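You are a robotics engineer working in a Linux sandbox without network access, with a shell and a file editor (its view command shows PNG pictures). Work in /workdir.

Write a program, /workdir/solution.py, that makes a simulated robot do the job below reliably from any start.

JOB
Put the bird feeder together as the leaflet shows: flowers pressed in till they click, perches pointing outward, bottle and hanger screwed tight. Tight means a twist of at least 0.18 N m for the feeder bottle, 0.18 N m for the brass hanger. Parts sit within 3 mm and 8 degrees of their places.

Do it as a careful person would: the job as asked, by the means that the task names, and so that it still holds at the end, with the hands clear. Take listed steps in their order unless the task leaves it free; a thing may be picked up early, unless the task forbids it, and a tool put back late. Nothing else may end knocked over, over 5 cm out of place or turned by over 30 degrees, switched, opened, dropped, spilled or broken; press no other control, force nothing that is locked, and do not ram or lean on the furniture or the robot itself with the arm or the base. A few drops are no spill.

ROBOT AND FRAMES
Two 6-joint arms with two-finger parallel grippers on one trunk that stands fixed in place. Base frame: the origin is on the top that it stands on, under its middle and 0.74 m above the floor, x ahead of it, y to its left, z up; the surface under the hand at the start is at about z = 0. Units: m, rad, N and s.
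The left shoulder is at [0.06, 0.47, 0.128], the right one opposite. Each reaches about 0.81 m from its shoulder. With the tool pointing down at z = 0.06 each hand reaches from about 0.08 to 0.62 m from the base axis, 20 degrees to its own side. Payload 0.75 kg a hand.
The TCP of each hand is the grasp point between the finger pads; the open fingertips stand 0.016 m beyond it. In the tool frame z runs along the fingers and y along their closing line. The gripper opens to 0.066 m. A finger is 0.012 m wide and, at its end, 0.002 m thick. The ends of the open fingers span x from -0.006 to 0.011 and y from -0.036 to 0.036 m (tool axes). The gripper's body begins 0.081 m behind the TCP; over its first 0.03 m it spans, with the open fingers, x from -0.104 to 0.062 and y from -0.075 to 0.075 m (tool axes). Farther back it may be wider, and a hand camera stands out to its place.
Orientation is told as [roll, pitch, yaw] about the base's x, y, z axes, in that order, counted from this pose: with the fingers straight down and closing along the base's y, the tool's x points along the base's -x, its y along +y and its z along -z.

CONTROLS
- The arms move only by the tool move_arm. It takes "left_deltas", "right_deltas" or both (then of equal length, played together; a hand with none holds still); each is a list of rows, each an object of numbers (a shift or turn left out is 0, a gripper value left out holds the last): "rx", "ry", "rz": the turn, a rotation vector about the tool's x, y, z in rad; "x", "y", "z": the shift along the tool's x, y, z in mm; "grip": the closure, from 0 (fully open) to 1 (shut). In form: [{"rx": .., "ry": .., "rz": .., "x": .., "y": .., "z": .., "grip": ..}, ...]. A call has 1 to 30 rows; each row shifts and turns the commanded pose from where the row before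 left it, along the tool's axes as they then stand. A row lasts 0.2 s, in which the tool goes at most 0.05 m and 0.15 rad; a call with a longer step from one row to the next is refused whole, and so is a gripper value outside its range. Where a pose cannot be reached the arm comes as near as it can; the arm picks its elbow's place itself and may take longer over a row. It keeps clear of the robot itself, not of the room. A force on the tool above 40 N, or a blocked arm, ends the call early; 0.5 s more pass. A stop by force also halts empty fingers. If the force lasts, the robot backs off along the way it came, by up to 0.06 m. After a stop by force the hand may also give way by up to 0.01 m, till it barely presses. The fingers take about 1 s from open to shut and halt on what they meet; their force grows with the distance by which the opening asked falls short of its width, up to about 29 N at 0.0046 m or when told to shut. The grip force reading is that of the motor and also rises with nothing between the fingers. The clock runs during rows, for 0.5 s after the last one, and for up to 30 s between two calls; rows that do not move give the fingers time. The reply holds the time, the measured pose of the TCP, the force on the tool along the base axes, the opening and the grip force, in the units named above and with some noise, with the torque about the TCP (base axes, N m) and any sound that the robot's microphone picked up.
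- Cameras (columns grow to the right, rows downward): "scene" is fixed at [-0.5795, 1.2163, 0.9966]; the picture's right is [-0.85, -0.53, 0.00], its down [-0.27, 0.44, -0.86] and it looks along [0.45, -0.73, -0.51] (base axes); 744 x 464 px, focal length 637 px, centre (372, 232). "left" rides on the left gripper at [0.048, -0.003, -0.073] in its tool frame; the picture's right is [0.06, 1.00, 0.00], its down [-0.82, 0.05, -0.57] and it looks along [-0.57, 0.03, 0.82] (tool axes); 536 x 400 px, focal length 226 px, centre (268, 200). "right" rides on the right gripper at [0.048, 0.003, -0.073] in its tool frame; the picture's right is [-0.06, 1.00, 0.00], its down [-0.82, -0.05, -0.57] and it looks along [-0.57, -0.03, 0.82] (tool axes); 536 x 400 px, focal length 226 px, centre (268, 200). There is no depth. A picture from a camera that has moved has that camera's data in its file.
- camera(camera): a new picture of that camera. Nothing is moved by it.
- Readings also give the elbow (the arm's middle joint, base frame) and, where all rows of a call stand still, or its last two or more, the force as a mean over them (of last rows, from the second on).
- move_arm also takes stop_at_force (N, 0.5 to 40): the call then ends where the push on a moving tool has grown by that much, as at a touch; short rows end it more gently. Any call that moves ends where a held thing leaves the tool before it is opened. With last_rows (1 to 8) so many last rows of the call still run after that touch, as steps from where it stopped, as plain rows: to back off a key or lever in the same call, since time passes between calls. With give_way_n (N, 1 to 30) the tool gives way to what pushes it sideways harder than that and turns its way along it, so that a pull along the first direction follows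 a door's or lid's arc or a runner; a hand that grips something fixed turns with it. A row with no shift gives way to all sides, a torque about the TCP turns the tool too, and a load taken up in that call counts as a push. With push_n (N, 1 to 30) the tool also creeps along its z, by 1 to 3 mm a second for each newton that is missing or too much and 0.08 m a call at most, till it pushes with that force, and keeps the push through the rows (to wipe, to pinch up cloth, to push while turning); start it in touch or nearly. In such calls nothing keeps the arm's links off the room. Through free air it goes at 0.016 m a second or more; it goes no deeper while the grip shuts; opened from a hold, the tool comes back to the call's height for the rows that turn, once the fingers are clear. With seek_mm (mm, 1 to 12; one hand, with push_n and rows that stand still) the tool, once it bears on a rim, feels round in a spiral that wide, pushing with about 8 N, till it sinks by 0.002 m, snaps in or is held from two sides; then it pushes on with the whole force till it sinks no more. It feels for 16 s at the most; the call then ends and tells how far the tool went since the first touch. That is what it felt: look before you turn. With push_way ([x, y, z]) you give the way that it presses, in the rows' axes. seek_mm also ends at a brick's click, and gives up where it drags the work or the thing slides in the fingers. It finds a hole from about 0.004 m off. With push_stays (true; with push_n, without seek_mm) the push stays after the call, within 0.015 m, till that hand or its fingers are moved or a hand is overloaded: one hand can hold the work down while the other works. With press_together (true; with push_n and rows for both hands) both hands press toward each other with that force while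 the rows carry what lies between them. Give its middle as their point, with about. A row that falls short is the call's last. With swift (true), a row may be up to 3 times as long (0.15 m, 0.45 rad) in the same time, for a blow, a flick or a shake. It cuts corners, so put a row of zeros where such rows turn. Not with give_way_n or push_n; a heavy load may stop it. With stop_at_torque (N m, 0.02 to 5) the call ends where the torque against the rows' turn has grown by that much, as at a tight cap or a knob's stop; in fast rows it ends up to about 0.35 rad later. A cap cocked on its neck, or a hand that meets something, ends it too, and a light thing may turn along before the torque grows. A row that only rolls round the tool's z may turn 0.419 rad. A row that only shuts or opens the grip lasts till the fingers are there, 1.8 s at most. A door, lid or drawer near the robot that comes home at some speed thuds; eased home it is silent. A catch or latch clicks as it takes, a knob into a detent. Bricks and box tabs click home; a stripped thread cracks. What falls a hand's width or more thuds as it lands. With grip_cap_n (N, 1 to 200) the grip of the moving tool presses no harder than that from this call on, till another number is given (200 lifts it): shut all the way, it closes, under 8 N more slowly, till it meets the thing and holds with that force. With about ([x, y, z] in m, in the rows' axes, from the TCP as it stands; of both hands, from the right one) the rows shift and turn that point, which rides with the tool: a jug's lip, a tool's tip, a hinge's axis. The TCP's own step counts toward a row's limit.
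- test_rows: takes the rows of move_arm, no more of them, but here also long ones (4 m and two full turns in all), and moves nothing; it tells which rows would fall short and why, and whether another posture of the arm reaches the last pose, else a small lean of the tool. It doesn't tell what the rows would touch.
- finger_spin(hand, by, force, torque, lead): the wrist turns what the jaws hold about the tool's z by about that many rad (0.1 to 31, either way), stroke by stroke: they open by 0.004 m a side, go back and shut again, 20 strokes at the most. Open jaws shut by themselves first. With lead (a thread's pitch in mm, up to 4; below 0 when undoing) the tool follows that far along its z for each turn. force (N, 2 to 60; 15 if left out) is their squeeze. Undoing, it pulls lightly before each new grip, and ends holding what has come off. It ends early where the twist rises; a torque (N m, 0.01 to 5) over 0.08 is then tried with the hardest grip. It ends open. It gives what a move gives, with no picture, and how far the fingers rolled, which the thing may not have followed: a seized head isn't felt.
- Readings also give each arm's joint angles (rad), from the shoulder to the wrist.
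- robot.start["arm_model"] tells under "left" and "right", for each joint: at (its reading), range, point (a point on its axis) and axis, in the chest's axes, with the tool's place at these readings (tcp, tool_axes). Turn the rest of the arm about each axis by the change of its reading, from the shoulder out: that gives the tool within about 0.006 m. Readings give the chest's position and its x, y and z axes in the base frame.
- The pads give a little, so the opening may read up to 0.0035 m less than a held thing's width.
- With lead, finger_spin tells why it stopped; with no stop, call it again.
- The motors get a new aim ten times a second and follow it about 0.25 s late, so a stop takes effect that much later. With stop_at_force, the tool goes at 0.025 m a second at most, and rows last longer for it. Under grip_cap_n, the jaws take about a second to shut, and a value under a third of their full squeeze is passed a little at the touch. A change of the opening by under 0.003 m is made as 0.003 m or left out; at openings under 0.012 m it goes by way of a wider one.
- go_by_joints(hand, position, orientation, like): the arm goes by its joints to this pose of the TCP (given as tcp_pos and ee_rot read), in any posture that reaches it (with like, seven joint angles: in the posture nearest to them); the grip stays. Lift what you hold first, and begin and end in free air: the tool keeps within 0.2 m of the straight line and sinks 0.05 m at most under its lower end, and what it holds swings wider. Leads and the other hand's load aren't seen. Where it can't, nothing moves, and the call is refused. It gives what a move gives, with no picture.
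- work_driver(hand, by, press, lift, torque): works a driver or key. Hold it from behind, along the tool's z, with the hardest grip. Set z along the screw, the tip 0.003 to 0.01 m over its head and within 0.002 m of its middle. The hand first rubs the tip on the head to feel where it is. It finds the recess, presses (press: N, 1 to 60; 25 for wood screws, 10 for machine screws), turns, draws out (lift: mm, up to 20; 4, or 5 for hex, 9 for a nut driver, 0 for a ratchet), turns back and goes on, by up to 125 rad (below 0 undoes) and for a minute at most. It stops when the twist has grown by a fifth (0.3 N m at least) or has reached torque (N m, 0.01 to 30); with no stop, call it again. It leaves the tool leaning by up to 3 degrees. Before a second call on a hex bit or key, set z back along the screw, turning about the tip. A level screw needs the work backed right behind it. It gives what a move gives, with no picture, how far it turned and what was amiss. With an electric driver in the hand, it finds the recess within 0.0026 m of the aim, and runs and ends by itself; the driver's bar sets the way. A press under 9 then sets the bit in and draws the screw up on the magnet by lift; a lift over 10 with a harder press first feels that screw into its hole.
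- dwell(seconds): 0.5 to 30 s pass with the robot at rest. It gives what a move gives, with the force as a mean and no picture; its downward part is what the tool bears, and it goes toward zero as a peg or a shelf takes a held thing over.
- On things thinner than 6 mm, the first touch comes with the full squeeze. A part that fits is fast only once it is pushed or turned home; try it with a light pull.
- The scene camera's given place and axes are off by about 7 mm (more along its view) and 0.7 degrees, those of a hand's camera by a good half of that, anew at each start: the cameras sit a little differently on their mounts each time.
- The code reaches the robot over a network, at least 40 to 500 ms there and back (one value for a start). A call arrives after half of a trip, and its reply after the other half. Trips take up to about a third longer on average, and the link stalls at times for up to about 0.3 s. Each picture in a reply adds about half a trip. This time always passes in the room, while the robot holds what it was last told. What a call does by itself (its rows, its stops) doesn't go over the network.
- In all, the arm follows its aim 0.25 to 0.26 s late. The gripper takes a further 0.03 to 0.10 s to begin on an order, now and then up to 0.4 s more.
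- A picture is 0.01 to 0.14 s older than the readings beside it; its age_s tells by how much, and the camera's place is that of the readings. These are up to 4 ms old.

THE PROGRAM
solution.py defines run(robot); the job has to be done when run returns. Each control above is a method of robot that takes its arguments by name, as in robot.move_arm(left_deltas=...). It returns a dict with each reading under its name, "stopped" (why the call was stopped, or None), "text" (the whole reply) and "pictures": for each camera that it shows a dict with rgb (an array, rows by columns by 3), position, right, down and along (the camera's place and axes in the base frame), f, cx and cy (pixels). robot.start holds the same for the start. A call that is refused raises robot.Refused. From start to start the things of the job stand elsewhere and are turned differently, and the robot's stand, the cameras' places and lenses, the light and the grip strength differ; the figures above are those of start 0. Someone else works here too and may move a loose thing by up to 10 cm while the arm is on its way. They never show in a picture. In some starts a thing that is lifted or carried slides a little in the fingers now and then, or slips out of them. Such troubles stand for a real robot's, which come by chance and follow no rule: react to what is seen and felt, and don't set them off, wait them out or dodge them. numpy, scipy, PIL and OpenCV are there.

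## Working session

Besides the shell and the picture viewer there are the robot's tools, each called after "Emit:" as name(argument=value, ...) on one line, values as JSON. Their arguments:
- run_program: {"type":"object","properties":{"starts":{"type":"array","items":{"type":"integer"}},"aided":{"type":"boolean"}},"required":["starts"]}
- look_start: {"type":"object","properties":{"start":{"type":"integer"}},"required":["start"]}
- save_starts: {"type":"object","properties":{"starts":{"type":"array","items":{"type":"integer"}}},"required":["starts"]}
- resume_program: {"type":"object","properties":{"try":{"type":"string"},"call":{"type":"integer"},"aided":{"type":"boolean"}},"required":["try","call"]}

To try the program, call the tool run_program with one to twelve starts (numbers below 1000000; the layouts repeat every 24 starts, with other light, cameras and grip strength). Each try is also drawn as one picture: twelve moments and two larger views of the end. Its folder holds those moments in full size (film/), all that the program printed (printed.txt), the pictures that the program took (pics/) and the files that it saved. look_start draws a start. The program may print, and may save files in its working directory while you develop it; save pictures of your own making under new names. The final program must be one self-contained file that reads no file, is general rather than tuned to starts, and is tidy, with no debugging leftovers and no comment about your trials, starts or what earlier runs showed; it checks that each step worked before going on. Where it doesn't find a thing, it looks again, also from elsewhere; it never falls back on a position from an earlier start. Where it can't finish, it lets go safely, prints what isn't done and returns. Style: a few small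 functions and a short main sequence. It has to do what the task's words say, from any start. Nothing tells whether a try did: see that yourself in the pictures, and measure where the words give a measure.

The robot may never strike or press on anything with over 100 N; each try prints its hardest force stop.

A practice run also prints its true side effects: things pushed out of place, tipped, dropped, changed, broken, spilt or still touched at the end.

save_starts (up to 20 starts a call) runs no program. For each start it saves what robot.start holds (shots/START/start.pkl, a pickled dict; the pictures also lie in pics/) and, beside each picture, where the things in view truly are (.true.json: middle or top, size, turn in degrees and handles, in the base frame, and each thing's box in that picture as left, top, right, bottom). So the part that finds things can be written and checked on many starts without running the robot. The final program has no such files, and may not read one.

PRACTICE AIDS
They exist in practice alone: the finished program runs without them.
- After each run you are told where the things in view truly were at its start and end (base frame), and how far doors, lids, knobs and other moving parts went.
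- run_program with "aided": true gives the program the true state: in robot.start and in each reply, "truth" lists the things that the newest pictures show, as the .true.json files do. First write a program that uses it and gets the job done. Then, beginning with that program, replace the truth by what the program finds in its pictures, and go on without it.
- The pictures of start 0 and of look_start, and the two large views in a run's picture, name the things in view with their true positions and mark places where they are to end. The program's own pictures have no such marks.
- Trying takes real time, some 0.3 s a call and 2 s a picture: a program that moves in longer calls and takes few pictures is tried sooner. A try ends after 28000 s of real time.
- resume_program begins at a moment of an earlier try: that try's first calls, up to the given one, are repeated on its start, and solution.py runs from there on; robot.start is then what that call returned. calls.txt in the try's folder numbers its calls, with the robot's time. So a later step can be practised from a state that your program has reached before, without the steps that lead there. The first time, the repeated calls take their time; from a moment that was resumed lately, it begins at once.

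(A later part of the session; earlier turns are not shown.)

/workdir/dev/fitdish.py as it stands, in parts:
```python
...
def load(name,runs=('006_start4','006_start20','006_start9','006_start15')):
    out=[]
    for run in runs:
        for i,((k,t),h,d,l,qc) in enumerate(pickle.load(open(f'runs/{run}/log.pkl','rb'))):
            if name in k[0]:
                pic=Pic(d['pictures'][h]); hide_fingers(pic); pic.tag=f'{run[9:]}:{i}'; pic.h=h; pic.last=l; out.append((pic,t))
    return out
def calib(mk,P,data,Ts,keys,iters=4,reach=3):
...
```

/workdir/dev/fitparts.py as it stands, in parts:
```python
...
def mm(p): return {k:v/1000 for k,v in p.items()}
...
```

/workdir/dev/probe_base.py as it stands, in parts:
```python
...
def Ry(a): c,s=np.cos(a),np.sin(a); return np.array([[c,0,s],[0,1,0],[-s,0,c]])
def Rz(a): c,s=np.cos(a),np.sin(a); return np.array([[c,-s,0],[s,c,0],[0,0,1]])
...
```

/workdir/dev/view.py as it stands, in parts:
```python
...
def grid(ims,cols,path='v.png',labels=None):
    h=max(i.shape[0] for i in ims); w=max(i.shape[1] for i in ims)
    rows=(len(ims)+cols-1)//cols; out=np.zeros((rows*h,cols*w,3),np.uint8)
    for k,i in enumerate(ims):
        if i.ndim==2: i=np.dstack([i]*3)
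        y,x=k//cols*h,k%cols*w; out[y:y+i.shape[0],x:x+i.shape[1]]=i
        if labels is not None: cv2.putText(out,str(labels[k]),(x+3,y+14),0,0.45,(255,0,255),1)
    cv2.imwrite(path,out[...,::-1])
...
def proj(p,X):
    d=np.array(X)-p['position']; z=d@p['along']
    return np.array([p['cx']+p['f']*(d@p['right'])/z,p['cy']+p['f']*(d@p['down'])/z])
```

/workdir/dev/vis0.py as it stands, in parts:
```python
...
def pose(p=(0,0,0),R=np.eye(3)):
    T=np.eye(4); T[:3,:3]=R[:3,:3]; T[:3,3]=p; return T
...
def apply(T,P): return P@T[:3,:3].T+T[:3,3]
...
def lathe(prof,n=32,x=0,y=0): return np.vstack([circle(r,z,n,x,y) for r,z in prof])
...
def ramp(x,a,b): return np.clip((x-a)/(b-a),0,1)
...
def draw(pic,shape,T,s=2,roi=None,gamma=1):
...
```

```bash
cd /workdir; cat dev/kin3.py dev/kin2.py dev/view.py dev/fing2.py; cat summ.py; cat solution.py | tail -50
```

```text
import sys,os,pickle; sys.path.insert(0,'/workdir/dev')
from vis0 import *
os.chdir('/tmp'); import probe_base as pb; os.chdir('/workdir')
from scipy.optimize import least_squares
D=pickle.load(open('dev/kin2.pkl','rb'))
def frames(h,q):
    T=pose(pb.SH[h]); out=[]
    for ax,a,off in [(2,q[0],[0,0,0]),(1,q[1],[0,0,0]),(1,q[2]-np.pi/2,[.05955,0,.3]),(0,q[3],[.2,0,0]),(1,q[4],[.1,0,0]),(0,q[5],[.1047,0,0])]:
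        T=T@pose(off,rot(np.eye(3)[ax]*a)); out.append((T,ax))
    return out,T@pose([.0951,0,0],pb.RT0)
def torque(h,q):
    F,Tt=frames(h,q)
    ms=[(1,0.8,[0.02,0,.2]),(2,0.4,[.1,0,0]),(3,0.3,[.05,0,0]),(4,0.1,[.05,0,0]),(5,0.6,[.0,0,0.02])]
    t=np.zeros(6)
    for j,(T,ax) in enumerate(F):
        for k,m,c in ms:
            if k>=j: t[j]+=T[:3,ax]@np.cross(apply(F[k][0],np.array(c))-T[:3,3],[0,0,-9.81*m])
    return t
def prep(run,h):
    O=[o for o in D if o['run']==run and o['h']==h and o['rms']<0.5]
    for o in O:
        l=o['last']; sg=1 if h=='right' else -1
        o['tool']=pose(l[h+'_tcp_pos'],pb.rpy2R(l[h+'_ee_rot'])); o['qr']=np.array(l[h+'_joint angles'])[[0,1,3,4,5,6]]*[sg,1,1,sg,1,sg]
        o['q']=pb.ik(h,o['tool'][:3,3],o['tool'][:3,:3],o['qr'],False); o['tau']=torque(h,o['q'])
        o['mount']=inv(o['tool'])@o['cam']; o['W']=np.linalg.cholesky(np.linalg.inv(np.linalg.inv(o['H'])*0.3+np.diag([1e-4]*3+[1e-3]*3)**2)).T
    return O
def six(x): return pose(x[:3],rot(x[3:]))
def model(h,o,x,use):
    q=o['q']+x[:6]+x[6:12]*o['tau']+x[27:33]*np.tanh(o['tau']/0.05)+x[33:39]*np.sin(o['q'])+x[39:45]*np.cos(o['q'])
    return six(x[18:24])@pose(*pb.fk(h,q))@o['mount']@six(x[12:18])
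def res(x,h,O,sd,raw=False):
    out=[]
    for o in O:
        t=o['t']; Td=pose([t['centre'][0]+x[24],t['centre'][1]+x[25],0.001],Rz(np.radians(t['yaw'])+x[26]))
        E=inv(o['T'])@inv(model(h,o,x,0))@Td; e=np.r_[E[:3,3],rotvec(E)]
        out.append(e if raw else o['W']@e)
    return np.array(out) if raw else np.r_[np.concatenate(out),x/sd]
if __name__=='__main__':
  for run in ['007_start2','007_start6','007_start26','007_start30'][:2]:
    for h in ['left','right']:
        O=prep(run,h)
        for name,sd in [('off',[.05]*6+[1e-7]*6+[.004]*3+[.007]*3+[1e-7]*6+[3e-4,3e-4,.005]+[1e-7]*18),('off+sag',[.05]*6+[.02]*6+[.004]*3+[.007]*3+[1e-7]*6+[3e-4,3e-4,.005]+[1e-7]*18),('off+sag+base',[.05]*6+[.02]*6+[.004]*3+[.007]*3+[.01]*3+[.03]*3+[3e-4,3e-4,.005]+[1e-7]*18),('all',[.05]*6+[.02]*6+[.004]*3+[.007]*3+[.01]*3+[.03]*3+[3e-4,3e-4,.005]+[.02]*18)]:
            sd=np.array(sd); free=sd>1e-6
            def f(y): x=np.zeros(45); x[free]=y; return res(x,h,O,sd)
            y=np.zeros(free.sum())
            for it in range(3):
                r=f(y); J=np.array([(f(y+1e-6*e)-r)/1e-6 for e in np.eye(len(y))]).T; y-=np.linalg.lstsq(J,r,rcond=None)[0]
            x=np.zeros(45); x[free]=y; e=res(x,h,O,sd,True)
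            print(run,h,len(O),name,'rms mm',(e[:,:3].std(0)*1000).round(2),'deg',np.degrees(e[:,3:].std(0)).round(2))
            print('    off',(x[:6]*1000).round(),'sag',(x[6:12]*1000).round(1),'mount',(x[12:18]*1000).round(1),'base',(x[18:24]*1000).round(1), (x[27:]*1000).round() if name=='all' else '')
import sys; sys.path.insert(0,'dev')
from fitdish import *
data=load('dish'); sh=dish(P0); Ts=[]
for pic,t in data:
    T=inv(pic.T)@pose([*t['centre'][:2],0],Rz(np.radians(t['yaw'])))
    T,*r=fit(pic,sh,T,(24,20,16,12,8,5,3,3)); Ts.append(T)
P=calib(dish,P0,data,Ts,['R','H','ch','pr','ph','phz','sr','sw','sz','sh','shz','disc','nz'],6)
sh=dish(P); out=[]
for run in ['007_start2','007_start6','007_start26','007_start30']:
    for pic,t in load('dish',[run]):
        T=inv(pic.T)@pose([*t['centre'][:2],0],Rz(np.radians(t['yaw'])))
        T,rms,n,N=fit(pic,sh,T,(24,20,16,12,8,5,3,3))
        J,r,w=system(pic,T,*match(pic,sh,T,3),1.0)
        out.append(dict(run=run,h=pic.h,T=T,rms=rms,n=n,N=N,H=J.T@(J*w[:,None]),cam=pic.T,last={k:v for k,v in pic.last.items() if k not in('truth','pictures')},t=t))
pickle.dump(out,open('dev/kin2.pkl','wb'))
print([(round(o['rms'],2),round(o['n']/o['N'],2)) for o in out[::9]])
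import cv2,numpy as np
def grid(ims,cols,path='v.png',labels=None):
    h=max(i.shape[0] for i in ims); w=max(i.shape[1] for i in ims)
    rows=(len(ims)+cols-1)//cols; out=np.zeros((rows*h,cols*w,3),np.uint8)
    for k,i in enumerate(ims):
        if i.ndim==2: i=np.dstack([i]*3)
        y,x=k//cols*h,k%cols*w; out[y:y+i.shape[0],x:x+i.shape[1]]=i
        if labels is not None: cv2.putText(out,str(labels[k]),(x+3,y+14),0,0.45,(255,0,255),1)
    cv2.imwrite(path,out[...,::-1])
def crop(im,c,r,s,gamma=1.0):
    M=np.array([[s,0,-(c[0]-r)*s],[0,s,-(c[1]-r)*s]],float)
    o=cv2.warpAffine(np.ascontiguousarray(im),M,(int(2*r*s),int(2*r*s)),flags=cv2.INTER_CUBIC)
    return (255*(o/255.)**gamma).astype(np.uint8)
def proj(p,X):
    d=np.array(X)-p['position']; z=d@p['along']
    return np.array([p['cx']+p['f']*(d@p['right'])/z,p['cy']+p['f']*(d@p['down'])/z])
import sys; sys.path.insert(0,'dev')
from fitdish import *
from scipy.optimize import least_squares
CAL=pickle.load(open('dev/cal.pkl','rb'))
# silhouette points of fingers: outer edge, tip, inner edge; back-projected as planes
for (run,h),(x,M,M0) in CAL.items():
    rows=[]
    for pic,g in load('finger',[run]):
        if pic.h!=h: continue
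        op=pic.last[h+'_opening']
        if op<0.01: continue
        m=(pic.l<0.6).astype(np.uint8); m[:135]=0; n,lab,st,_=cv2.connectedComponentsWithStats(m)
        for side in(-1,1):
            u=pic.proj(apply(inv(M),np.array([[0.008,side*(op/2+0.003),0.0]])))[0].astype(int)
            mm=(lab==lab[u[1],u[0]]).astype(np.uint8)
            c=max(cv2.findContours(mm,cv2.RETR_EXTERNAL,cv2.CHAIN_APPROX_NONE)[0],key=len)[:,0].astype(float)
            top=c[np.argmin(c[:,1]+side*0.3*c[:,0])]
            sel={'outer':(side*(c[:,0]-top[0])>8)&(side*(c[:,0]-top[0])<70)&(c[:,1]<top[1]+50),'inner':(c[:,1]>top[1]+30)&(c[:,1]<top[1]+150)&(side*(c[:,0]-top[0])<(c[:,1]-top[1])*0.6),'tip':(c[:,1]>top[1]+3)&(c[:,1]<top[1]+15)&(side*(c[:,0]-top[0])<2)}
            L={}
            for k,s in sel.items():
                v=cv2.fitLine(c[s].astype(np.float32),cv2.DIST_HUBER,0,.01,.01)[:,0]; nn=np.array([v[1],-v[0]]); 
                if k=='outer': nn*=-np.sign(nn[1])
                else: nn*=-np.sign(nn[0])*side
                L[k]=np.r_[nn,-nn@v[2:]-0.5]
            def ray(u): d=M[:3,:3]@np.r_[(u-pic.c)/pic.f,1]; return d/np.linalg.norm(d)
            def meet(a,b): p=np.cross(L[a],L[b]); return p[:2]/p[2]
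            def plane(k):
                l=L[k]; nn=M[:3,:3]@np.r_[l[:2]*pic.f,l[2]+l[:2]@pic.c]; return nn/np.linalg.norm(nn)
            o=(M[:3,3]-[0,side*op/2,0])*[1,side,1]
            rows.append((o,ray(meet('outer','tip'))*[1,side,1],ray(meet('inner','tip'))*[1,side,1],plane('outer')*[1,side,1],plane('inner')*[1,side,1],side))
    def tri(k):
        A=sum(np.eye(3)-np.outer(r[k],r[k]) for r in rows if True); b=sum((np.eye(3)-np.outer(r[k],r[k]))@r[0] for r in rows); return np.linalg.solve(A,b)*1000
    def line(k,z):
        A=np.array([r[k][:2] for r in rows]); b=np.array([r[k]@r[0]-r[k][2]*z for r in rows]); return np.linalg.lstsq(A,b,rcond=None)[0]*1000
    print(run,h,'near tip',tri(1).round(1),'far tip',tri(2).round(1),'outer@10,-10',line(3,0.01).round(1),line(3,-0.01).round(1),'inner@10,-30',line(4,0.01).round(1),line(4,-0.03).round(1))
import json,glob,pickle,sys
import numpy as np
for s in range(28):
    th=[]
    for c in ['scene','left','right']:
        for t in json.load(open(f'shots/{s}/pics/000_{c}.true.json'))['things']:
            if not any(t['name']==u['name'] and t['centre']==u['centre'] for u in th): th.append(t)
    d=pickle.load(open(f'shots/{s}/start.pkl','rb'))
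    p=d['pictures']
    print('==',s,len(th),'scene',p['scene']['position'],p['scene']['f'],p['scene']['rgb'].shape,'hand f',p['left']['f'],p['right']['f'],p['left']['rgb'].shape,'L',d['left_tcp_pos'],'R',d['right_tcp_pos'], d['chest position'])
    th.sort(key=lambda t:t['name'])
    print('; '.join(f"{t['name'].split()[-1] if 'holder' not in t['name'] else t['name'][0]+'H'} {int(t['centre'][0]*1000)},{int(t['centre'][1]*1000)} y{t['yaw']:.0f}"+(f" t{t['tilt']}" if t['tilt'] else '') for t in th))
        return s.play([(s.cp+d*t,s.cR@Rot.from_rotvec(rv*t).as_matrix()) for t in np.arange(1,n+1)/n],tag,**kw)
    def joints(s,q,tag='',**kw):
        n=1
        while True:
            P=[fk(s.n,s.qc+(q-s.qc)*t) for t in np.arange(n+1)/n]
            if all(np.linalg.norm(a[0]-b[0])<0.045 and Rot.from_matrix(a[1].T@b[1]).magnitude()<0.14 for a,b in zip(P,P[1:])): break
            n+=1
        return s.play(P[1:],tag,**kw)
    def jump(s,p,R,tag=''):
        q=ik(s.n,p,R,s.qc*[1,1,1,0,1,0]); like=np.insert(q*[s.sg,1,1,s.sg,1,s.sg],2,0)
        d=s.r.go_by_joints(hand=s.n,position=[float(v) for v in p],orientation=[float(v) for v in R2rpy(R)],like=[float(v) for v in like])
        s.read(d); s.cp,s.cR,s.qc=np.array(p,float),R,q; s.show(tag+' jump',d); return d
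    def show(s,tag,d):
        MOV.append((tag,s.n,s.qc.copy(),s.cp.copy(),s.cR.copy(),{k:v for k,v in d.items() if k not in('pictures',)}))
        say(f"{s.n[0]} {tag} t={d['t']:.1f} cmd",np.round(s.cp*1000,1),'err',np.round((s.p-s.cp)*1000,1),'dq',np.round((s.q-s.qc)*1000),'F',s.F,'T',d[s.n+'_torque'],'op',d[s.n+'_opening'],d[s.n+'_grasp_force'],'q',np.round(s.q,2),d['stopped'] or '')
    def grip(s,g,**kw): return s.play([],'grip',extra=[dict(grip=g)],**kw)
    def pic(s,tag=''):
        d=s.r.camera(camera=s.n); LOG.append((tag,s.n,d,s.last,s.qc.copy())); return d
def dump():
    pickle.dump(LOG,open('log.pkl','wb')); pickle.dump(MOV,open('mov.pkl','wb'))
def run(robot):
    try: main(robot)
    finally: dump()
def main(robot):
    A={h:Arm(robot,h) for h in SH}
    T=robot.start['truth']
    t=[t for t in T if 'dish' in t['name']][0]; c=np.array(t['centre'])
    A['right'].jump([0.25,-0.45,0.25],ori(20))
    A['left'].jump([0.25,0.45,0.25],ori(-20))
    rng=np.random.default_rng(0)
    for h in ['left','right']:
        a=A[h]; s=np.sign(SH[h][1]); P=[]
        while len(P)<34:
            p=np.array([c[0]+rng.uniform(-0.06,0.22),c[1]+s*rng.uniform(-0.1,0.25),rng.uniform(0.1,0.25)])
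            R=ori(rng.uniform(-180,180),rng.uniform(-50,25),rng.uniform(-15,15)); q=ik(h,p,R)
            if q is None or q[4]<0.35 or abs(q[3])>1.2 or np.hypot(*p[:2])<0.2: continue
            v=R.T@(c-p)-[0.048,0,-0.073]; d=np.linalg.norm(v); an=np.degrees(np.arctan2(-v[0],v[2]))
            if d>0.33 or not 10<an<32 or abs(v[1])/d>0.3: continue
            P.append((p,R,q))
        P.sort(key=lambda x:x[2][5])
        for i,(p,R,q) in enumerate(P):
            if i==0: a.jump(p,R)
            else: a.joints(q,'v')
            a.pic((('dish',),t))
        a.line(a.cp+[0,0,0.05])
        a.jump([0.42,0.45*s,0.12],ori(0,30))
        for g in [0,0.25,0.5,0.75,0.9,1]:
            a.grip(g); a.pic((('finger',),g))
        a.grip(0)
        a.jump([0.25,0.45*s,0.25],ori(-20*s))
```

View /workdir/start0/pics/000_scene.png

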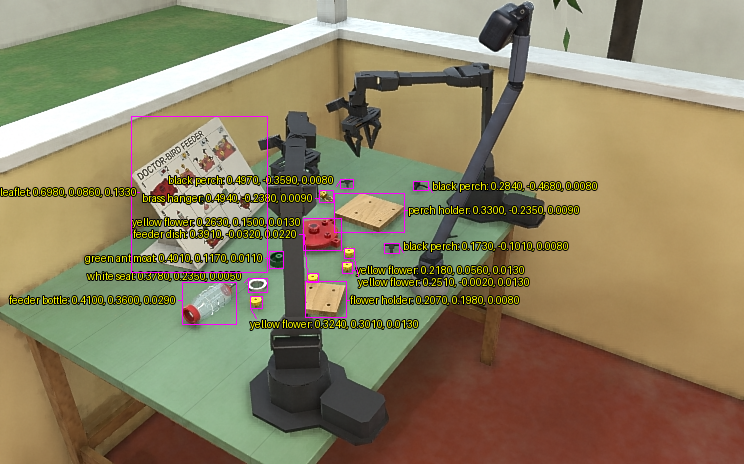

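View /workdir/start0/pics/000_left.png

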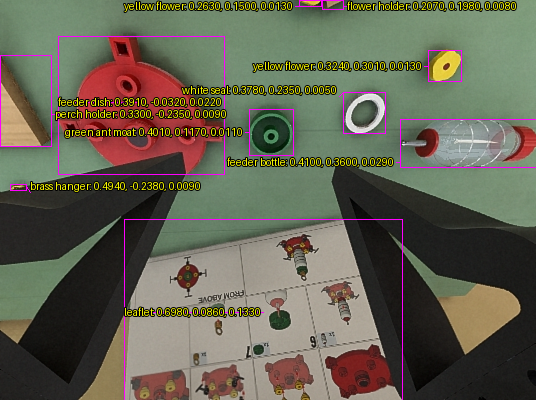

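```bash
cd /workdir; python summ.py | head -150
```

```text
== 0 15 scene [-0.5795  1.2163  0.9966] 637.4 (464, 744, 3) hand f 225.9 225.9 (400, 536, 3) L [0.3402, 0.0979, 0.2187] R [0.3501, -0.2289, 0.2203] [0.0001, 0.0001, 0.1279]
perch 173,-101 y-60 t26; perch 284,-468 y-101 t26; perch 497,-359 y-51 t26; hanger 494,-238 y-93 t108; bottle 410,360 y89 t90; dish 391,-32 y87; fH 207,198 y-68; moat 401,117 y24; leaflet 698,86 y-77; pH 330,-235 y-90; seal 378,235 y-176; flower 218,56 y154; flower 251,-2 y140; flower 324,301 y66; flower 263,150 y-31
== 1 16 scene [-0.1539  0.3612  0.9414] 444.9 (464, 744, 3) hand f 225.9 225.9 (400, 536, 3) L [0.341, 0.0965, 0.2187] R [0.3144, -0.1636, 0.2808] [-0.0001, -0.0001, 0.1281]
perch 392,-510 y-162 t26; perch 393,-360 y-83 t26; perch 477,-228 y-57 t26; perch 497,-317 y-106 t26; hanger 220,-400 y-49 t108; bottle 472,249 y142 t90; dish 365,1 y-76; fH 280,210 y-90; moat 178,328 y19; leaflet 715,35 y-89; pH 330,-235 y-90; seal 384,366 y18; flower 195,43 y-156; flower 183,100 y-51; flower 149,-24 y24; flower 357,156 y-129
== 2 16 scene [-0.3947  0.9023  1.4356] 637.4 (464, 744, 3) hand f 225.9 225.9 (400, 536, 3) L [0.3297, 0.2578, 0.2781] R [0.3409, -0.0966, 0.2186] [-0.0, -0.0001, 0.1281]
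perch 298,-396 y-59 t26; perch 117,-167 y13 t26; perch 526,-152 y-142 t26; perch 501,21 y111 t26; hanger 205,-334 y-3 t108; bottle 488,130 y-12 t90; dish 221,4 y85; fH 280,210 y-90; moat 488,373 y59; leaflet 718,37 y-86; pH 330,-235 y-90; seal 91,259 y-61; flower 375,-5 y-73; flower 429,234 y138; flower 239,403 y44; flower 372,44 y-95
== 3 14 scene [-0.1747  0.5674  1.0028] 576.4 (464, 744, 3) hand f 225.9 225.9 (400, 536, 3) L [0.3997, 0.5995, 0.2041] R [0.3735, -0.3669, 0.3042] [0.0, 0.0001, 0.128]
perch 530,-232 y113 t26; perch 452,-559 y-111 t26; perch 182,-372 y131 t26; perch 382,-26 y-35 t26; hanger 134,-291 y-163 t108; bottle 257,319 y105 t90; dish 159,-135 y12; moat 392,285 y-11; pH 330,-335 y-90; seal 547,47 y96; flower 314,-93 y11; flower 502,292 y77; flower 443,73 y126; flower 225,198 y164
== 4 16 scene [-0.3113  1.384   1.1359] 637.4 (464, 744, 3) hand f 225.9 225.9 (400, 536, 3) L [0.3435, 0.0863, 0.2193] R [0.321, -0.1501, 0.2438] [-0.0001, -0.0001, 0.1279]
perch 442,-406 y131 t26; perch 486,-184 y-87 t26; perch 140,-278 y37 t90; perch 343,-337 y-179 t90; hanger 203,-434 y11 t108; bottle 259,447 y41 t90; dish 308,-6 y-20; fH 359,264 y-114; moat 79,281 y-44; leaflet 712,75 y-98; pH 247,-254 y-66; seal 191,234 y-76; flower 435,194 y156 t180; flower 474,148 y33; flower 468,239 y49; flower 527,361 y-152
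== 5 16 scene [-0.3419  0.9826  1.529 ] 637.4 (464, 744, 3) hand f 225.9 225.9 (400, 536, 3) L [0.3293, 0.2591, 0.2208] R [0.3394, -0.1011, 0.2193] [-0.0001, -0.0002, 0.1281]
perch 545,-245 y-61 t26; perch 193,-156 y52 t90; perch 456,-81 y166 t26; perch 190,-318 y-138 t26; hanger 322,-386 y11 t108; bottle 466,489 y-35 t90; dish 452,100 y158; fH 280,310 y-90; moat 223,520 y120; leaflet 706,113 y-89; pH 306,-142 y-95; seal 411,330 y-112; flower 523,282 y-33; flower 106,214 y51; flower 269,131 y-159; flower 181,351 y87
== 6 16 scene [-0.108  -0.2872  1.4158] 637.4 (464, 744, 3) hand f 225.9 225.9 (400, 536, 3) L [0.3316, 0.1242, 0.2192] R [0.3203, -0.1519, 0.2199] [0.0, 0.0, 0.1279]
perch 218,-268 y-170 t26; perch 393,-32 y-39 t26; perch 472,-460 y-90 t26; perch 475,-161 y96 t26; hanger 141,-188 y105 t108; bottle 547,366 y-151 t90; dish 210,2 y61; fH 287,232 y-91; moat 253,417 y105; leaflet 685,-13 y-84; pH 333,-248 y-85; seal 345,392 y-45; flower 478,82 y135; flower 366,96 y-73; flower 400,204 y8 t180; flower 194,323 y-178
== 7 15 scene [-0.4057  0.4802  0.6728] 615.3 (464, 744, 3) hand f 225.9 225.9 (400, 536, 3) L [0.3208, 0.1514, 0.2768] R [0.3109, -0.1693, 0.268] [0.0, 0.0, 0.128]
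perch 170,-71 y74 t26; perch 163,13 y102 t26; perch 380,-450 y-117 t26; hanger 511,-253 y153 t108; bottle 414,152 y142 t90; dish 380,-55 y102; fH 280,160 y-90; moat 334,338 y68; leaflet 649,21 y-79; pH 330,-285 y-90; seal 518,350 y140; flower 167,151 y-170; flower 217,380 y-47; flower 216,286 y26; flower 376,254 y23
== 8 16 scene [0.0962 0.6029 0.8461] 427.8 (464, 744, 3) hand f 225.9 225.9 (400, 536, 3) L [0.2893, 0.0209, 0.2188] R [0.3953, -0.4696, 0.2173] [0.0001, -0.0001, 0.1279]
perch 64,-303 y108 t26; perch 170,-311 y-42 t90; perch 374,-441 y33 t26; perch 361,-74 y78 t26; hanger 538,-197 y-128 t108; bottle 41,279 y85 t90; dish 193,-70 y84; fH 230,160 y-90; moat 437,274 y-155; leaflet 624,74 y-88; pH 274,-282 y-90; seal 384,-2 y32; flower 155,275 y-78; flower 371,172 y-177; flower 53,85 y-93; flower 368,113 y-107
== 9 16 scene [-0.1135  0.782   1.0806] 625.5 (464, 744, 3) hand f 225.9 225.9 (400, 536, 3) L [0.3528, 0.225, 0.2203] R [0.3436, -0.0853, 0.2181] [0.0001, 0.0, 0.1282]
perch 396,-87 y-165 t8; perch 163,-31 y-24 t26; perch 547,-169 y179 t26; perch 278,-290 y25 t26; hanger 191,-206 y10 t108; bottle 66,246 y62 t90; dish 445,110 y-179; fH 280,260 y-90; moat 286,375 y-14; leaflet 737,20 y-91; pH 315,-110 y-96; seal 571,337 y70; flower 504,305 y-57; flower 164,47 y37; flower 414,252 y157; flower 266,23 y-179
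== 10 16 scene [-0.2873 -0.7257  1.0933] 637.4 (464, 744, 3) hand f 225.9 225.9 (400, 536, 3) L [0.3412, 0.0958, 0.2565] R [0.3144, -0.1641, 0.2743] [-0.0001, -0.0, 0.1281]
perch 130,-268 y-98 t26; perch 495,-170 y37 t26; perch 493,-280 y-10 t26; perch 489,-350 y-176 t26; hanger 266,-426 y9 t108; bottle 489,362 y-3 t90; dish 317,-55 y-80; fH 280,160 y-90; moat 318,406 y-52; leaflet 687,-100 y-98; pH 330,-285 y-90; seal 486,65 y-138; flower 81,212 y35; flower 103,74 y-39; flower 336,311 y106; flower 385,274 y105
== 11 15 scene [-0.2346 -0.7605  1.103 ] 610.7 (464, 744, 3) hand f 225.9 225.9 (400, 536, 3) L [0.3024, 0.2901, 0.3393] R [0.2874, -0.0416, 0.2184] [-0.0, -0.0001, 0.128]
perch 162,-284 y-91 t26; perch 170,-375 y-154 t26; perch 462,-147 y-103 t26; perch 314,-278 y0 t26; hanger 157,-201 y-45 t108; bottle 488,250 y173 t90; dish 405,62 y-5; fH 280,310 y-90; moat 201,520 y178; pH 330,-135 y-90; seal 407,574 y107; flower 405,480 y-173; flower 278,408 y138; flower 484,334 y-77; flower 119,336 y75
== 12 16 scene [-0.2704 -0.6795  1.188 ] 637.4 (464, 744, 3) hand f 225.9 225.9 (400, 536, 3) L [0.3201, 0.1516, 0.2197] R [0.3223, -0.1469, 0.22] [-0.0, 0.0002, 0.1281]
perch 326,-370 y-21 t26; perch 80,-113 y-158 t26; perch 132,-336 y149 t26; perch 420,-206 y45 t26; hanger 239,-432 y179 t108; bottle 364,464 y-155 t90; dish 325,48 y18; fH 230,260 y-90; moat 220,438 y-103; leaflet 590,-77 y-80; pH 280,-185 y-90; seal 76,170 y-57; flower 508,270 y-16; flower 426,259 y-114; flower 363,217 y21; flower 118,-12 y89
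== 13 15 scene [ 0.1667 -0.8577  0.6544] 515.0 (464, 744, 3) hand f 225.9 225.9 (400, 536, 3) L [0.3962, 0.4707, 0.2042] R [0.2992, -0.293, 0.3219] [-0.0002, 0.0, 0.128]
perch 150,-136 y-67 t26; perch 529,-294 y41 t26; perch 201,-472 y-116 t26; perch 159,-333 y-169 t26; hanger 403,-460 y-73 t108; bottle 552,185 y5 t90; dish 328,-96 y64; fH 355,122 y-97; moat 108,75 y-135; pH 330,-335 y-90; seal 375,317 y149; flower 213,136 y-137; flower 117,290 y-146; flower 263,192 y-175 t180; flower 497,-167 y91
== 14 16 scene [0.0983 0.7177 0.9584] 446.4 (464, 744, 3) hand f 225.9 225.9 (400, 536, 3) L [0.334, 0.2527, 0.2804] R [0.2868, -0.0438, 0.2703] [-0.0001, -0.0001, 0.128]
perch 427,-281 y10 t26; perch 151,-70 y154 t26; perch 452,-73 y144 t26; perch 309,-336 y62 t26; hanger 497,-233 y-81 t108; bottle 343,468 y150 t90; dish 412,80 y90; fH 280,310 y-90; moat 196,518 y-97; leaflet 695,196 y-97; pH 330,-135 y-90; seal 403,219 y76; flower 489,325 y161; flower 239,189 y-17; flower 184,398 y133; flower 426,326 y-99
== 15 16 scene [-0.3518 -0.6309  1.131 ] 637.4 (464, 744, 3) hand f 225.9 225.9 (400, 536, 3) L [0.3365, 0.1115, 0.2387] R [0.3298, -0.129, 0.2508] [0.0001, 0.0, 0.128]
perch 525,-138 y55 t26; perch 109,-248 y-29 t26; perch 144,-148 y-116 t26; perch 182,-299 y-76 t26; hanger 257,-441 y-46 t108; bottle 448,395 y-160 t90; dish 401,-2 y-3; fH 280,210 y-90; moat 514,174 y118; leaflet 689,53 y-93; pH 330,-235 y-90; seal 424,216 y-88; flower 386,134 y-75; flower 147,186 y-116; flower 423,282 y38; flower 443,183 y15 t57
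== 16 16 scene [-0.3002 -0.969   0.9359] 637.4 (464, 744, 3) hand f 225.9 225.9 (400, 536, 3) L [0.3301, 0.1281, 0.2195] R [0.339, -0.1018, 0.2185] [0.0002, -0.0001, 0.1279]
perch 166,16 y-5 t26; perch 563,-165 y-6 t26; perch 387,-489 y-4 t26; perch 195,-79 y67 t26; hanger 287,-407 y6 t108; bottle 401,459 y6 t90; dish 482,116 y-112; fH 280,210 y-90; moat 189,425 y76; leaflet 726,-37 y-90; pH 330,-235 y-90; seal 142,90 y136; flower 407,-100 y-83; flower 266,394 y-158; flower 484,366 y-143; flower 259,36 y40
== 17 15 scene [-0.188  -0.9024  1.026 ] 637.4 (464, 744, 3) hand f 225.9 225.9 (400, 536, 3) L [0.392, 0.4149, 0.2928] R [0.3959, -0.4704, 0.2039] [-0.0001, -0.0, 0.1279]
perch 491,-233 y168 t26; perch 367,-406 y172 t26; perch 194,77 y107 t26; perch 109,-135 y95 t26; hanger 99,-38 y-83 t108; bottle 531,365 y-71 t90; dish 354,14 y-163; fH 280,210 y-90; moat 191,432 y-16; pH 330,-235 y-90; seal 418,357 y-96; flower 393,158 y12; flower 504,-63 y-9; flower 222,362 y110; flower 498,242 y-55
== 18 15 scene [-0.5637 -1.1353  1.0248] 637.4 (464, 744, 3) hand f 225.9 225.9 (400, 536, 3) L [0.332, 0.1238, 0.2194] R [0.3249, -0.1403, 0.2197] [0.0001, 0.0004, 0.1281]
perch 478,-200 y-120 t26; perch 250,-89 y101 t26; perch 302,-404 y-84 t26; perch 107,41 y-138 t26; bottle 296,240 y-43 t90; dish 468,-18 y67; fH 187,173 y-79; moat 332,394 y-131; leaflet 719,-103 y-92; pH 330,-235 y-90; seal 374,307 y-83; flower 314,13 y154; flower 184,382 y53; flower 460,240 y-67; flower 244,-39 y-153
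== 19 16 scene [-0.2062 -0.7092  1.2076] 637.4 (464, 744, 3) hand f 225.9 225.9 (400, 536, 3) L [0.338, 0.1076, 0.2572] R [0.3595, -0.2145, 0.2198] [-0.0001, -0.0001, 0.128]
perch 306,-452 y174 t26; perch 270,-175 y-153 t26; perch 188,-127 y-87 t26; perch 525,-308 y37 t26; hanger 135,-237 y-61 t108; bottle 117,40 y80 t90; dish 451,-77 y-10; fH 280,110 y-90; moat 193,261 y98; leaflet 744,-83 y-90; pH 330,-335 y-90; seal 399,112 y76; flower 380,252 y29; flower 267,-37 y-175; flower 483,164 y-118; flower 302,239 y75
== 20 16 scene [-0.4019  0.848   1.5334] 637.4 (464, 744, 3) hand f 225.9 225.9 (400, 536, 3) L [0.3259, 0.1396, 0.2201] R [0.3273, -0.1348, 0.2195] [0.0, -0.0001, 0.1281]
perch 348,-298 y79; perch 182,92 y131 t26; perch 150,-335 y-91 t26; perch 225,-292 y-78 t26; hanger 341,-421 y3 t108; bottle 463,313 y15 t90; dish 480,-7 y-51; fH 280,210 y-90; moat 291,482 y-49; leaflet 741,21 y-89; pH 368,-229 y-86; seal 421,179 y-109; flower 301,77 y169; flower 289,-113 y136; flower 183,197 y-86; flower 424,184 y34 t57
== 21 16 scene [-0.0694  0.6065  0.9167] 504.8 (464, 744, 3) hand f 225.9 225.9 (400, 536, 3) L [0.3351, 0.1153, 0.2192] R [0.3622, -0.2095, 0.2205] [0.0001, 0.0001, 0.128]
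perch 477,-339 y5 t26; perch 84,-81 y132 t26; perch 313,-452 y-88 t26; perch 458,-210 y151 t26; hanger 142,-288 y29 t108; bottle 230,457 y92 t90; dish 402,-2 y-98; fH 280,210 y-90; moat 316,330 y130; leaflet 666,75 y-79; pH 330,-235 y-90; seal 411,157 y-120; flower 231,38 y69; flower 182,110 y67; flower 171,283 y31; flower 428,291 y-115
== 22 16 scene [-0.2595 -0.3238  0.7922] 542.3 (464, 744, 3) hand f 225.9 225.9 (400, 536, 3) L [0.2842, 0.3081, 0.3449] R [0.3506, -0.0544, 0.2176] [-0.0001, 0.0002, 0.1281]
perch 64,90 y-132 t26; perch 147,102 y-175 t26; perch 453,-144 y123 t26; perch 253,-236 y167 t90; hanger 98,-154 y31 t108; bottle 331,525 y-1 t90; dish 422,64 y169; fH 230,310 y-90; moat 203,491 y-83; leaflet 671,39 y-97; pH 280,-135 y-90; seal 243,196 y-157; flower 452,348 y86; flower 502,304 y-70; flower 327,366 y-138; flower 349,237 y-2
== 23 16 scene [-0.145   0.7683  1.2413] 637.4 (464, 744, 3) hand f 225.9 225.9 (400, 536, 3) L [0.3496, 0.2301, 0.2396] R [0.34, -0.0985, 0.244] [0.0001, 0.0001, 0.1279]
perch 470,-158 y-165 t26; perch 141,15 y-167 t26; perch 343,-307 y-123 t26; perch 106,-69 y-23 t26; hanger 495,-74 y104 t108; bottle 273,452 y-18 t90; dish 330,100 y-45; fH 280,310 y-90; moat 66,230 y-144; leaflet 665,134 y-95; pH 330,-135 y-90; seal 487,462 y-176; flower 444,325 y5; flower 156,102 y-112; flower 514,130 y-27; flower 499,234 y-73
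== 24 16 scene [ 0.3623 -0.8176  0.6962] 483.8 (464, 744, 3) hand f 225.9 225.9 (400, 536, 3) L [0.3331, 0.1207, 0.2196] R [0.3073, -0.1762, 0.2747] [-0.0002, -0.0001, 0.1281]
perch 173,-101 y-60 t26; perch 284,-468 y-101 t26; perch 74,-261 y134 t26; perch 497,-359 y-51 t26; hanger 494,-239 y-93 t108; bottle 410,360 y89 t90; dish 391,-32 y87; fH 207,198 y-68; moat 401,117 y24; leaflet 698,86 y-77; pH 330,-235 y-90; seal 378,235 y-176; flower 218,56 y154; flower 251,-2 y140; flower 324,301 y66; flower 263,150 y-31
== 25 16 scene [-0.3094 -0.7336  1.1673] 637.4 (464, 744, 3) hand f 225.9 225.9 (400, 536, 3) L [0.3383, 0.105, 0.2187] R [0.3714, -0.1929, 0.2201] [0.0, 0.0001, 0.128]
perch 392,-510 y-162 t26; perch 393,-360 y-83 t26; perch 477,-228 y-57 t26; perch 497,-317 y-106 t26; hanger 220,-400 y-49 t108; bottle 472,249 y142 t90; dish 365,1 y-76; fH 280,210 y-90; moat 178,328 y19; leaflet 715,35 y-89; pH 330,-235 y-90; seal 384,366 y18; flower 195,43 y-156; flower 183,100 y-51; flower 149,-24 y24; flower 357,156 y-129
== 26 16 scene [-0.1857  0.6282  1.2037] 637.4 (464, 744, 3) hand f 225.9 225.9 (400, 536, 3) L [0.4262, 0.2974, 0.22] R [0.3362, -0.1109, 0.219] [-0.0002, -0.0002, 0.1279]
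perch 298,-396 y-59 t26; perch 117,-167 y13 t26; perch 526,-152 y-142 t26; perch 501,21 y111 t26; hanger 205,-334 y-3 t108; bottle 488,130 y-12 t90; dish 221,4 y85; fH 280,210 y-90; moat 488,373 y59; leaflet 718,37 y-86; pH 330,-235 y-90; seal 91,259 y-61; flower 375,-5 y-73; flower 429,234 y138; flower 239,403 y44; flower 372,44 y-95
== 27 15 scene [-0.2901  1.3003  1.0795] 637.4 (464, 744, 3) hand f 225.9 225.9 (400, 536, 3) L [0.2894, 0.0217, 0.2183] R [0.3033, -0.2884, 0.3254] [-0.0, 0.0001, 0.1281]
perch 530,-232 y113 t26; perch 452,-559 y-111 t26; perch 182,-372 y131 t26; perch 382,-26 y-35 t26; hanger 134,-291 y-163 t108; bottle 257,319 y105 t90; dish 159,-135 y12; fH 280,110 y-90; moat 392,285 y-11; pH 330,-335 y-90; seal 547,47 y96; flower 314,-93 y11; flower 502,292 y77; flower 443,73 y126; flower 225,198 y164
```

```bash
cd /workdir; cat > /tmp/b1.py <<'E'
import sys; sys.path.insert(0,'dev'); sys.argv=sys.argv[:1]
from fitparts import *
from view import *
D=load('bottle'); print(len(D)); ims=[]
for pic,t in D:
    c=apply(inv(pic.T),np.array([t['centre']])); u=pic.proj(c)[0]; print(pic.tag,c.round(3),u.round(),t['size'] if 'size' in t else t)
    ims.append(cv2.resize(pic.raw,None,fx=.8,fy=.8,interpolation=cv2.INTER_AREA))
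grid(ims[:12],4)
E
python /tmp/b1.py
```

```text
24
4:17 [[-0.    -0.024  0.149]] [267. 163.] [0.058, 0.058, 0.157]
4:18 [[ 0.001 -0.051  0.139]] [270. 116.] [0.058, 0.058, 0.157]
4:19 [[ 0.001 -0.055  0.141]] [270. 111.] [0.058, 0.058, 0.157]
4:20 [[-0.    -0.041  0.13 ]] [267. 129.] [0.058, 0.058, 0.157]
4:21 [[ 0.    -0.051  0.139]] [268. 117.] [0.058, 0.058, 0.157]
4:22 [[-0.005 -0.023  0.143]] [260. 163.] [0.058, 0.058, 0.157]
20:25 [[-0.001 -0.021  0.145]] [265. 166.] [0.058, 0.058, 0.157]
20:26 [[ 0.005 -0.039  0.132]] [275. 133.] [0.058, 0.058, 0.157]
20:27 [[-0.001 -0.045  0.139]] [267. 127.] [0.058, 0.058, 0.157]
20:28 [[ 0.    -0.041  0.13 ]] [268. 128.] [0.058, 0.058, 0.157]
20:29 [[-0.005 -0.039  0.13 ]] [260. 133.] [0.058, 0.058, 0.157]
20:30 [[-0.004 -0.021  0.143]] [261. 167.] [0.058, 0.058, 0.157]
9:23 [[-0.002 -0.021  0.149]] [265. 167.] [0.058, 0.058, 0.157]
9:24 [[ 0.003 -0.049  0.138]] [272. 119.] [0.058, 0.058, 0.157]
9:25 [[ 0.001 -0.057  0.141]] [270. 109.] [0.058, 0.058, 0.157]
9:26 [[ 0.001 -0.039  0.132]] [269. 133.] [0.058, 0.058, 0.157]
9:27 [[-0.002 -0.05   0.138]] [265. 118.] [0.058, 0.058, 0.157]
9:28 [[-0.004 -0.024  0.143]] [262. 162.] [0.058, 0.058, 0.157]
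15:21 [[-0.002 -0.022  0.147]] [265. 165.] [0.058, 0.058, 0.157]
15:22 [[ 0.003 -0.043  0.133]] [273. 127.] [0.058, 0.058, 0.157]
15:23 [[-0.    -0.049  0.139]] [267. 120.] [0.058, 0.058, 0.157]
15:24 [[ 0.001 -0.04   0.129]] [269. 130.] [0.058, 0.058, 0.157]
15:25 [[-0.004 -0.044  0.133]] [261. 125.] [0.058, 0.058, 0.157]
15:26 [[-0.004 -0.021  0.143]] [262. 167.] [0.058, 0.058, 0.157]
```

View /workdir/v.png

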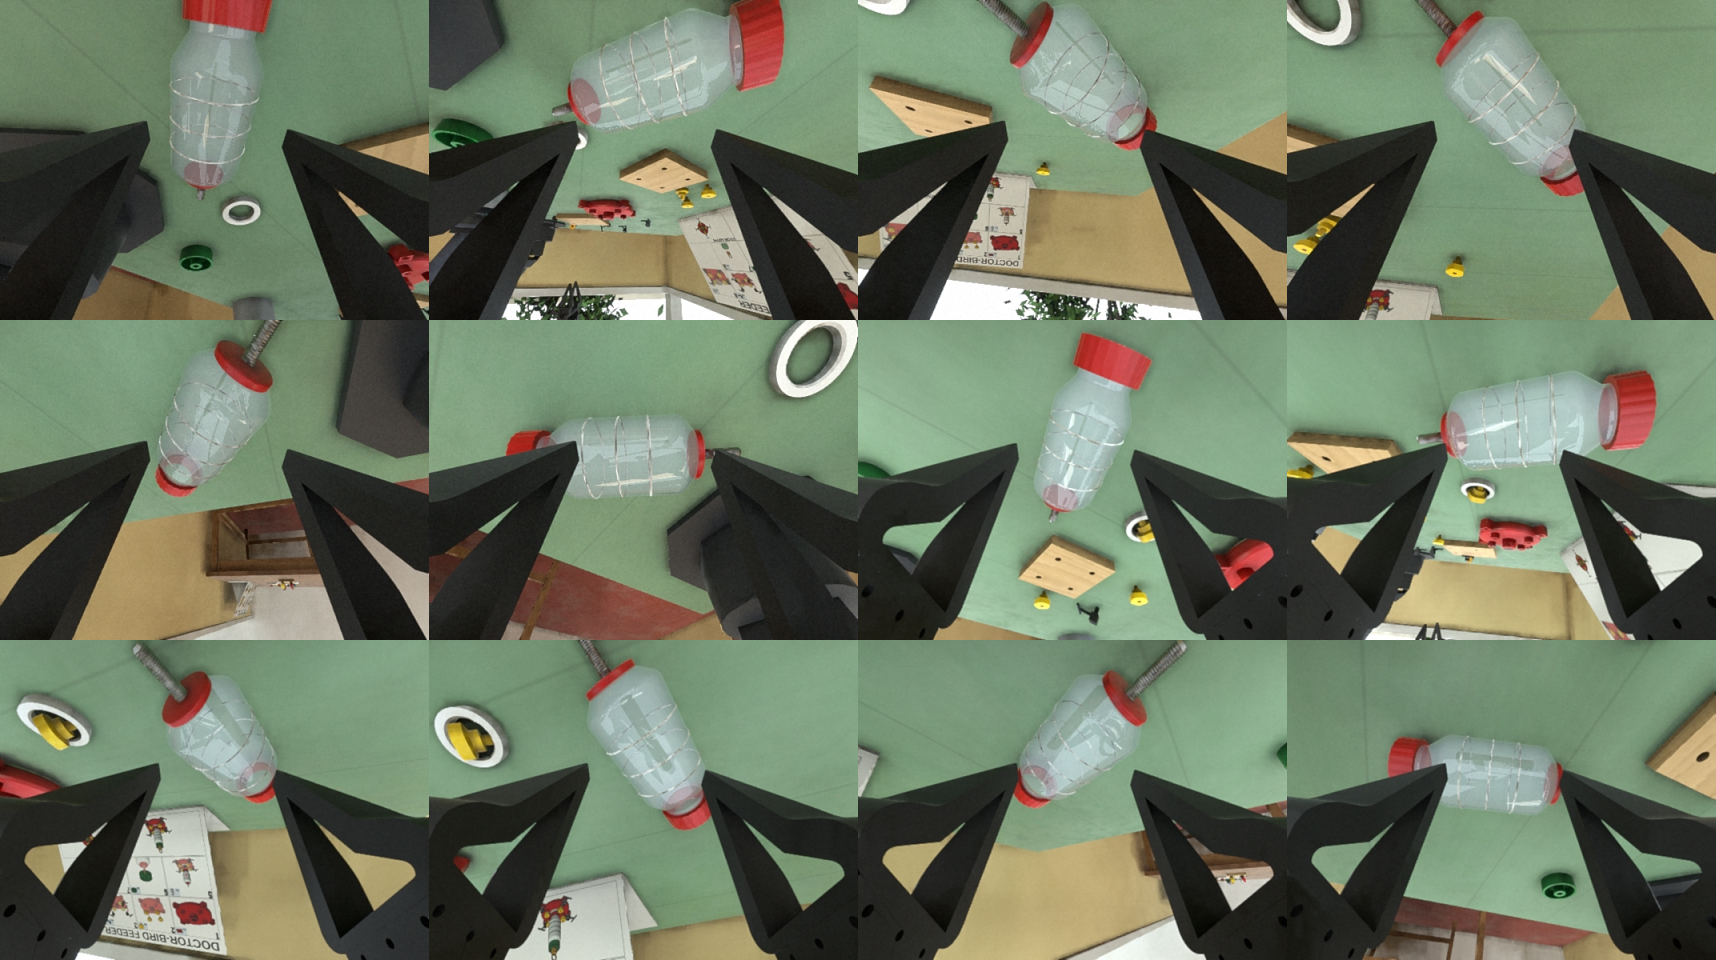

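```bash
cd /workdir; cat > /tmp/b2.py <<'E'
import sys; sys.path.insert(0,'dev'); sys.argv=sys.argv[:1]
from fitparts import *
import fitparts
from view import *
m1=Pic.m
def m2(s,k):
    if k=='bottle' and k not in s._m: s._m[k]=np.maximum(np.maximum(m1(s,'red'),ramp(s.b,-0.2,-0.09)*ramp(s.l,0.45,0.65)),ramp(s.a,-0.15,-0.03)*ramp(s.b,-0.3,-0.2)).astype(np.float32)
    return m1(s,k)
Pic.m=m2
def bottle(p):
    q=mm(p); return dict(solid={'bottle':[lathe([(q['cr'],0),(q['cr'],q['ch'])],32),lathe([(q['tr'],q['t0']),(q['tr'],q['t1'])],24),lathe([(q['rr'],q['t1']),(q['rr'],0.157)],12),
      lathe([(q['nr'],q['ch']),(q['nr'],0.03)],24),
      lathe([(q['nr'],q['n1']),(q['R']-0.001,q['b0']-0.004),(q['R'],q['b0']),(q['R'],q['b1']),(q['r2'],q['b1']+0.008),(q['r3'],q['t0'])],32)]})
P=dict(cr=22,ch=17,tr=17,t0=121,t1=126,rr=3.5,R=28,nr=19,n1=26,b0=46,b1=106,r2=25,r3=18)
sh=bottle(P); data=[];Ts=[]
for pic,t in load('bottle'):
    res=[]
    for y in (0,180):
        R=Rz(np.radians(t['yaw']+y))@Ry(np.pi/2)
        for R in (R,Rz(np.pi/2)@R):
            T=inv(pic.T)@pose(np.array(t['centre'])-R@[0,0,.0785],R)
            T,rms,n,N=fit(pic,sh,T,(24,20,14,8,5,3,3),(0.003,0.03)); res.append((n/N,rms,T))
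    s,rms,T=max(res,key=lambda x:x[0]); print(pic.tag,round(s,2),round(rms,2),end=' | ')
    if s>0.4: data.append((pic,t)); Ts.append(T)
P=calib(bottle,P,data,Ts,['cr','ch','tr','t0','t1','rr','R','nr','n1','b0','b1','r2','r3'],10,4)
for (pic,t),T in zip(data,Ts):
    W=pic.T@T; print(pic.tag,'up',W[2,:3].round(2),round(apply(W,np.array([0,0,.0785]))[2]*1000,1),end=' | ')
grid([draw(pic,bottle(P),T,2,130,0.9) for (pic,t),T in list(zip(data,Ts))[1::3][:6]],3)
E
python /tmp/b2.py
```

```text
4:17 0.48 0.48 | 4:18 0.41 0.54 | 4:19 0.43 0.48 | 4:20 0.36 0.57 | 4:21 0.49 0.47 | 4:22 0.36 0.51 | 20:25 0.51 0.5 | 20:26 0.49 0.38 | 20:27 0.41 0.49 | 20:28 0.5 0.45 | 20:29 0.37 0.53 | 20:30 0.38 0.47 | 9:23 0.34 0.44 | 9:24 0.49 0.45 | 9:25 0.44 0.5 | 9:26 0.41 0.48 | 9:27 0.43 0.5 | 9:28 0.32 0.56 | 15:21 0.42 0.53 | 15:22 0.41 0.45 | 15:23 0.48 0.49 | 15:24 0.5 0.48 | 15:25 0.46 0.48 | 15:26 0.43 0.45 | 0.476 {'cr': 22.35, 'ch': 16.37, 'tr': 17.39, 't0': 121.49, 't1': 126.19, 'rr': 3.5, 'R': 28.43, 'nr': 19.33, 'n1': 25.0, 'b0': 45.0, 'b1': 106.72, 'r2': 25.46, 'r3': 18.06}
0.465 {'cr': 22.57, 'ch': 16.09, 'tr': 17.63, 't0': 121.92, 't1': 126.4, 'rr': 3.52, 'R': 28.75, 'nr': 19.5, 'n1': 24.34, 'b0': 44.0, 'b1': 107.15, 'r2': 25.87, 'r3': 18.26}
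0.456 {'cr': 22.7, 'ch': 16.03, 'tr': 17.75, 't0': 122.46, 't1': 126.62, 'rr': 3.54, 'R': 28.93, 'nr': 19.59, 'n1': 23.87, 'b0': 43.0, 'b1': 107.47, 'r2': 26.11, 'r3': 18.19}
0.437 {'cr': 22.79, 'ch': 15.98, 'tr': 17.78, 't0': 122.62, 't1': 126.68, 'rr': 3.54, 'R': 29.05, 'nr': 19.58, 'n1': 23.6, 'b0': 42.07, 'b1': 107.42, 'r2': 26.36, 'r3': 18.12}
0.431 {'cr': 22.82, 'ch': 15.95, 'tr': 17.83, 't0': 122.61, 't1': 126.65, 'rr': 3.54, 'R': 29.12, 'nr': 19.57, 'n1': 23.21, 'b0': 41.14, 'b1': 107.23, 'r2': 26.6, 'r3': 18.22}
0.421 {'cr': 22.84, 'ch': 15.95, 'tr': 17.84, 't0': 122.49, 't1': 126.62, 'rr': 3.54, 'R': 29.16, 'nr': 19.54, 'n1': 22.63, 'b0': 40.23, 'b1': 107.08, 'r2': 26.74, 'r3': 18.32}
0.416 {'cr': 22.85, 'ch': 15.98, 'tr': 17.86, 't0': 122.55, 't1': 126.58, 'rr': 3.55, 'R': 29.2, 'nr': 19.47, 'n1': 22.06, 'b0': 39.46, 'b1': 106.82, 'r2': 26.96, 'r3': 18.27}
0.411 {'cr': 22.87, 'ch': 15.97, 'tr': 17.88, 't0': 122.4, 't1': 126.56, 'rr': 3.54, 'R': 29.23, 'nr': 19.37, 'n1': 21.51, 'b0': 38.9, 'b1': 106.49, 'r2': 27.24, 'r3': 18.52}
0.391 {'cr': 22.89, 'ch': 15.95, 'tr': 17.9, 't0': 122.4, 't1': 126.59, 'rr': 3.54, 'R': 29.25, 'nr': 19.26, 'n1': 21.19, 'b0': 38.72, 'b1': 106.21, 'r2': 27.48, 'r3': 18.59}
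0.382 {'cr': 22.89, 'ch': 15.94, 'tr': 17.91, 't0': 122.26, 't1': 126.58, 'rr': 3.54, 'R': 29.25, 'nr': 19.14, 'n1': 20.91, 'b0': 38.64, 'b1': 105.95, 'r2': 27.68, 'r3': 18.85}
sd {'cr': 0.06, 'ch': 0.09, 'tr': 0.08, 't0': 0.55, 't1': 0.13, 'rr': 0.06, 'R': 0.04, 'nr': 0.12, 'n1': 0.2, 'b0': 0.12, 'b1': 0.2, 'r2': 0.13, 'r3': 0.62}
4:17 up [-1.    0.06 -0.01] 38.0 | 4:18 up [-1.   -0.05  0.  ] 32.5 | 4:19 up [-0.99 -0.15 -0.02] 32.5 | 4:21 up [-1.   -0.05 -0.04] 40.7 | 20:25 up [-1.    0.09  0.02] 23.8 | 20:26 up [-0.99 -0.11 -0.01] 28.8 | 20:27 up [-1.    0.05 -0.  ] 27.4 | 20:28 up [-1.   -0.04  0.01] 22.4 | 9:24 up [-1.   -0.03  0.06] 36.3 | 9:25 up [-1.   -0.05  0.02] 35.4 | 9:26 up [-0.99 -0.12  0.05] 35.5 | 9:27 up [-1.   -0.09  0.01] 29.9 | 15:21 up [-1.    0.08 -0.06] 31.2 | 15:22 up [-1.    0.06 -0.05] 37.5 | 15:23 up [-1.    0.07 -0.05] 25.7 | 15:24 up [-0.96  0.29 -0.05] 30.0 | 15:25 up [-1.    0.01 -0.06] 23.6 | 15:26 up [-1.    0.01 -0.06] 29.1 | 
```

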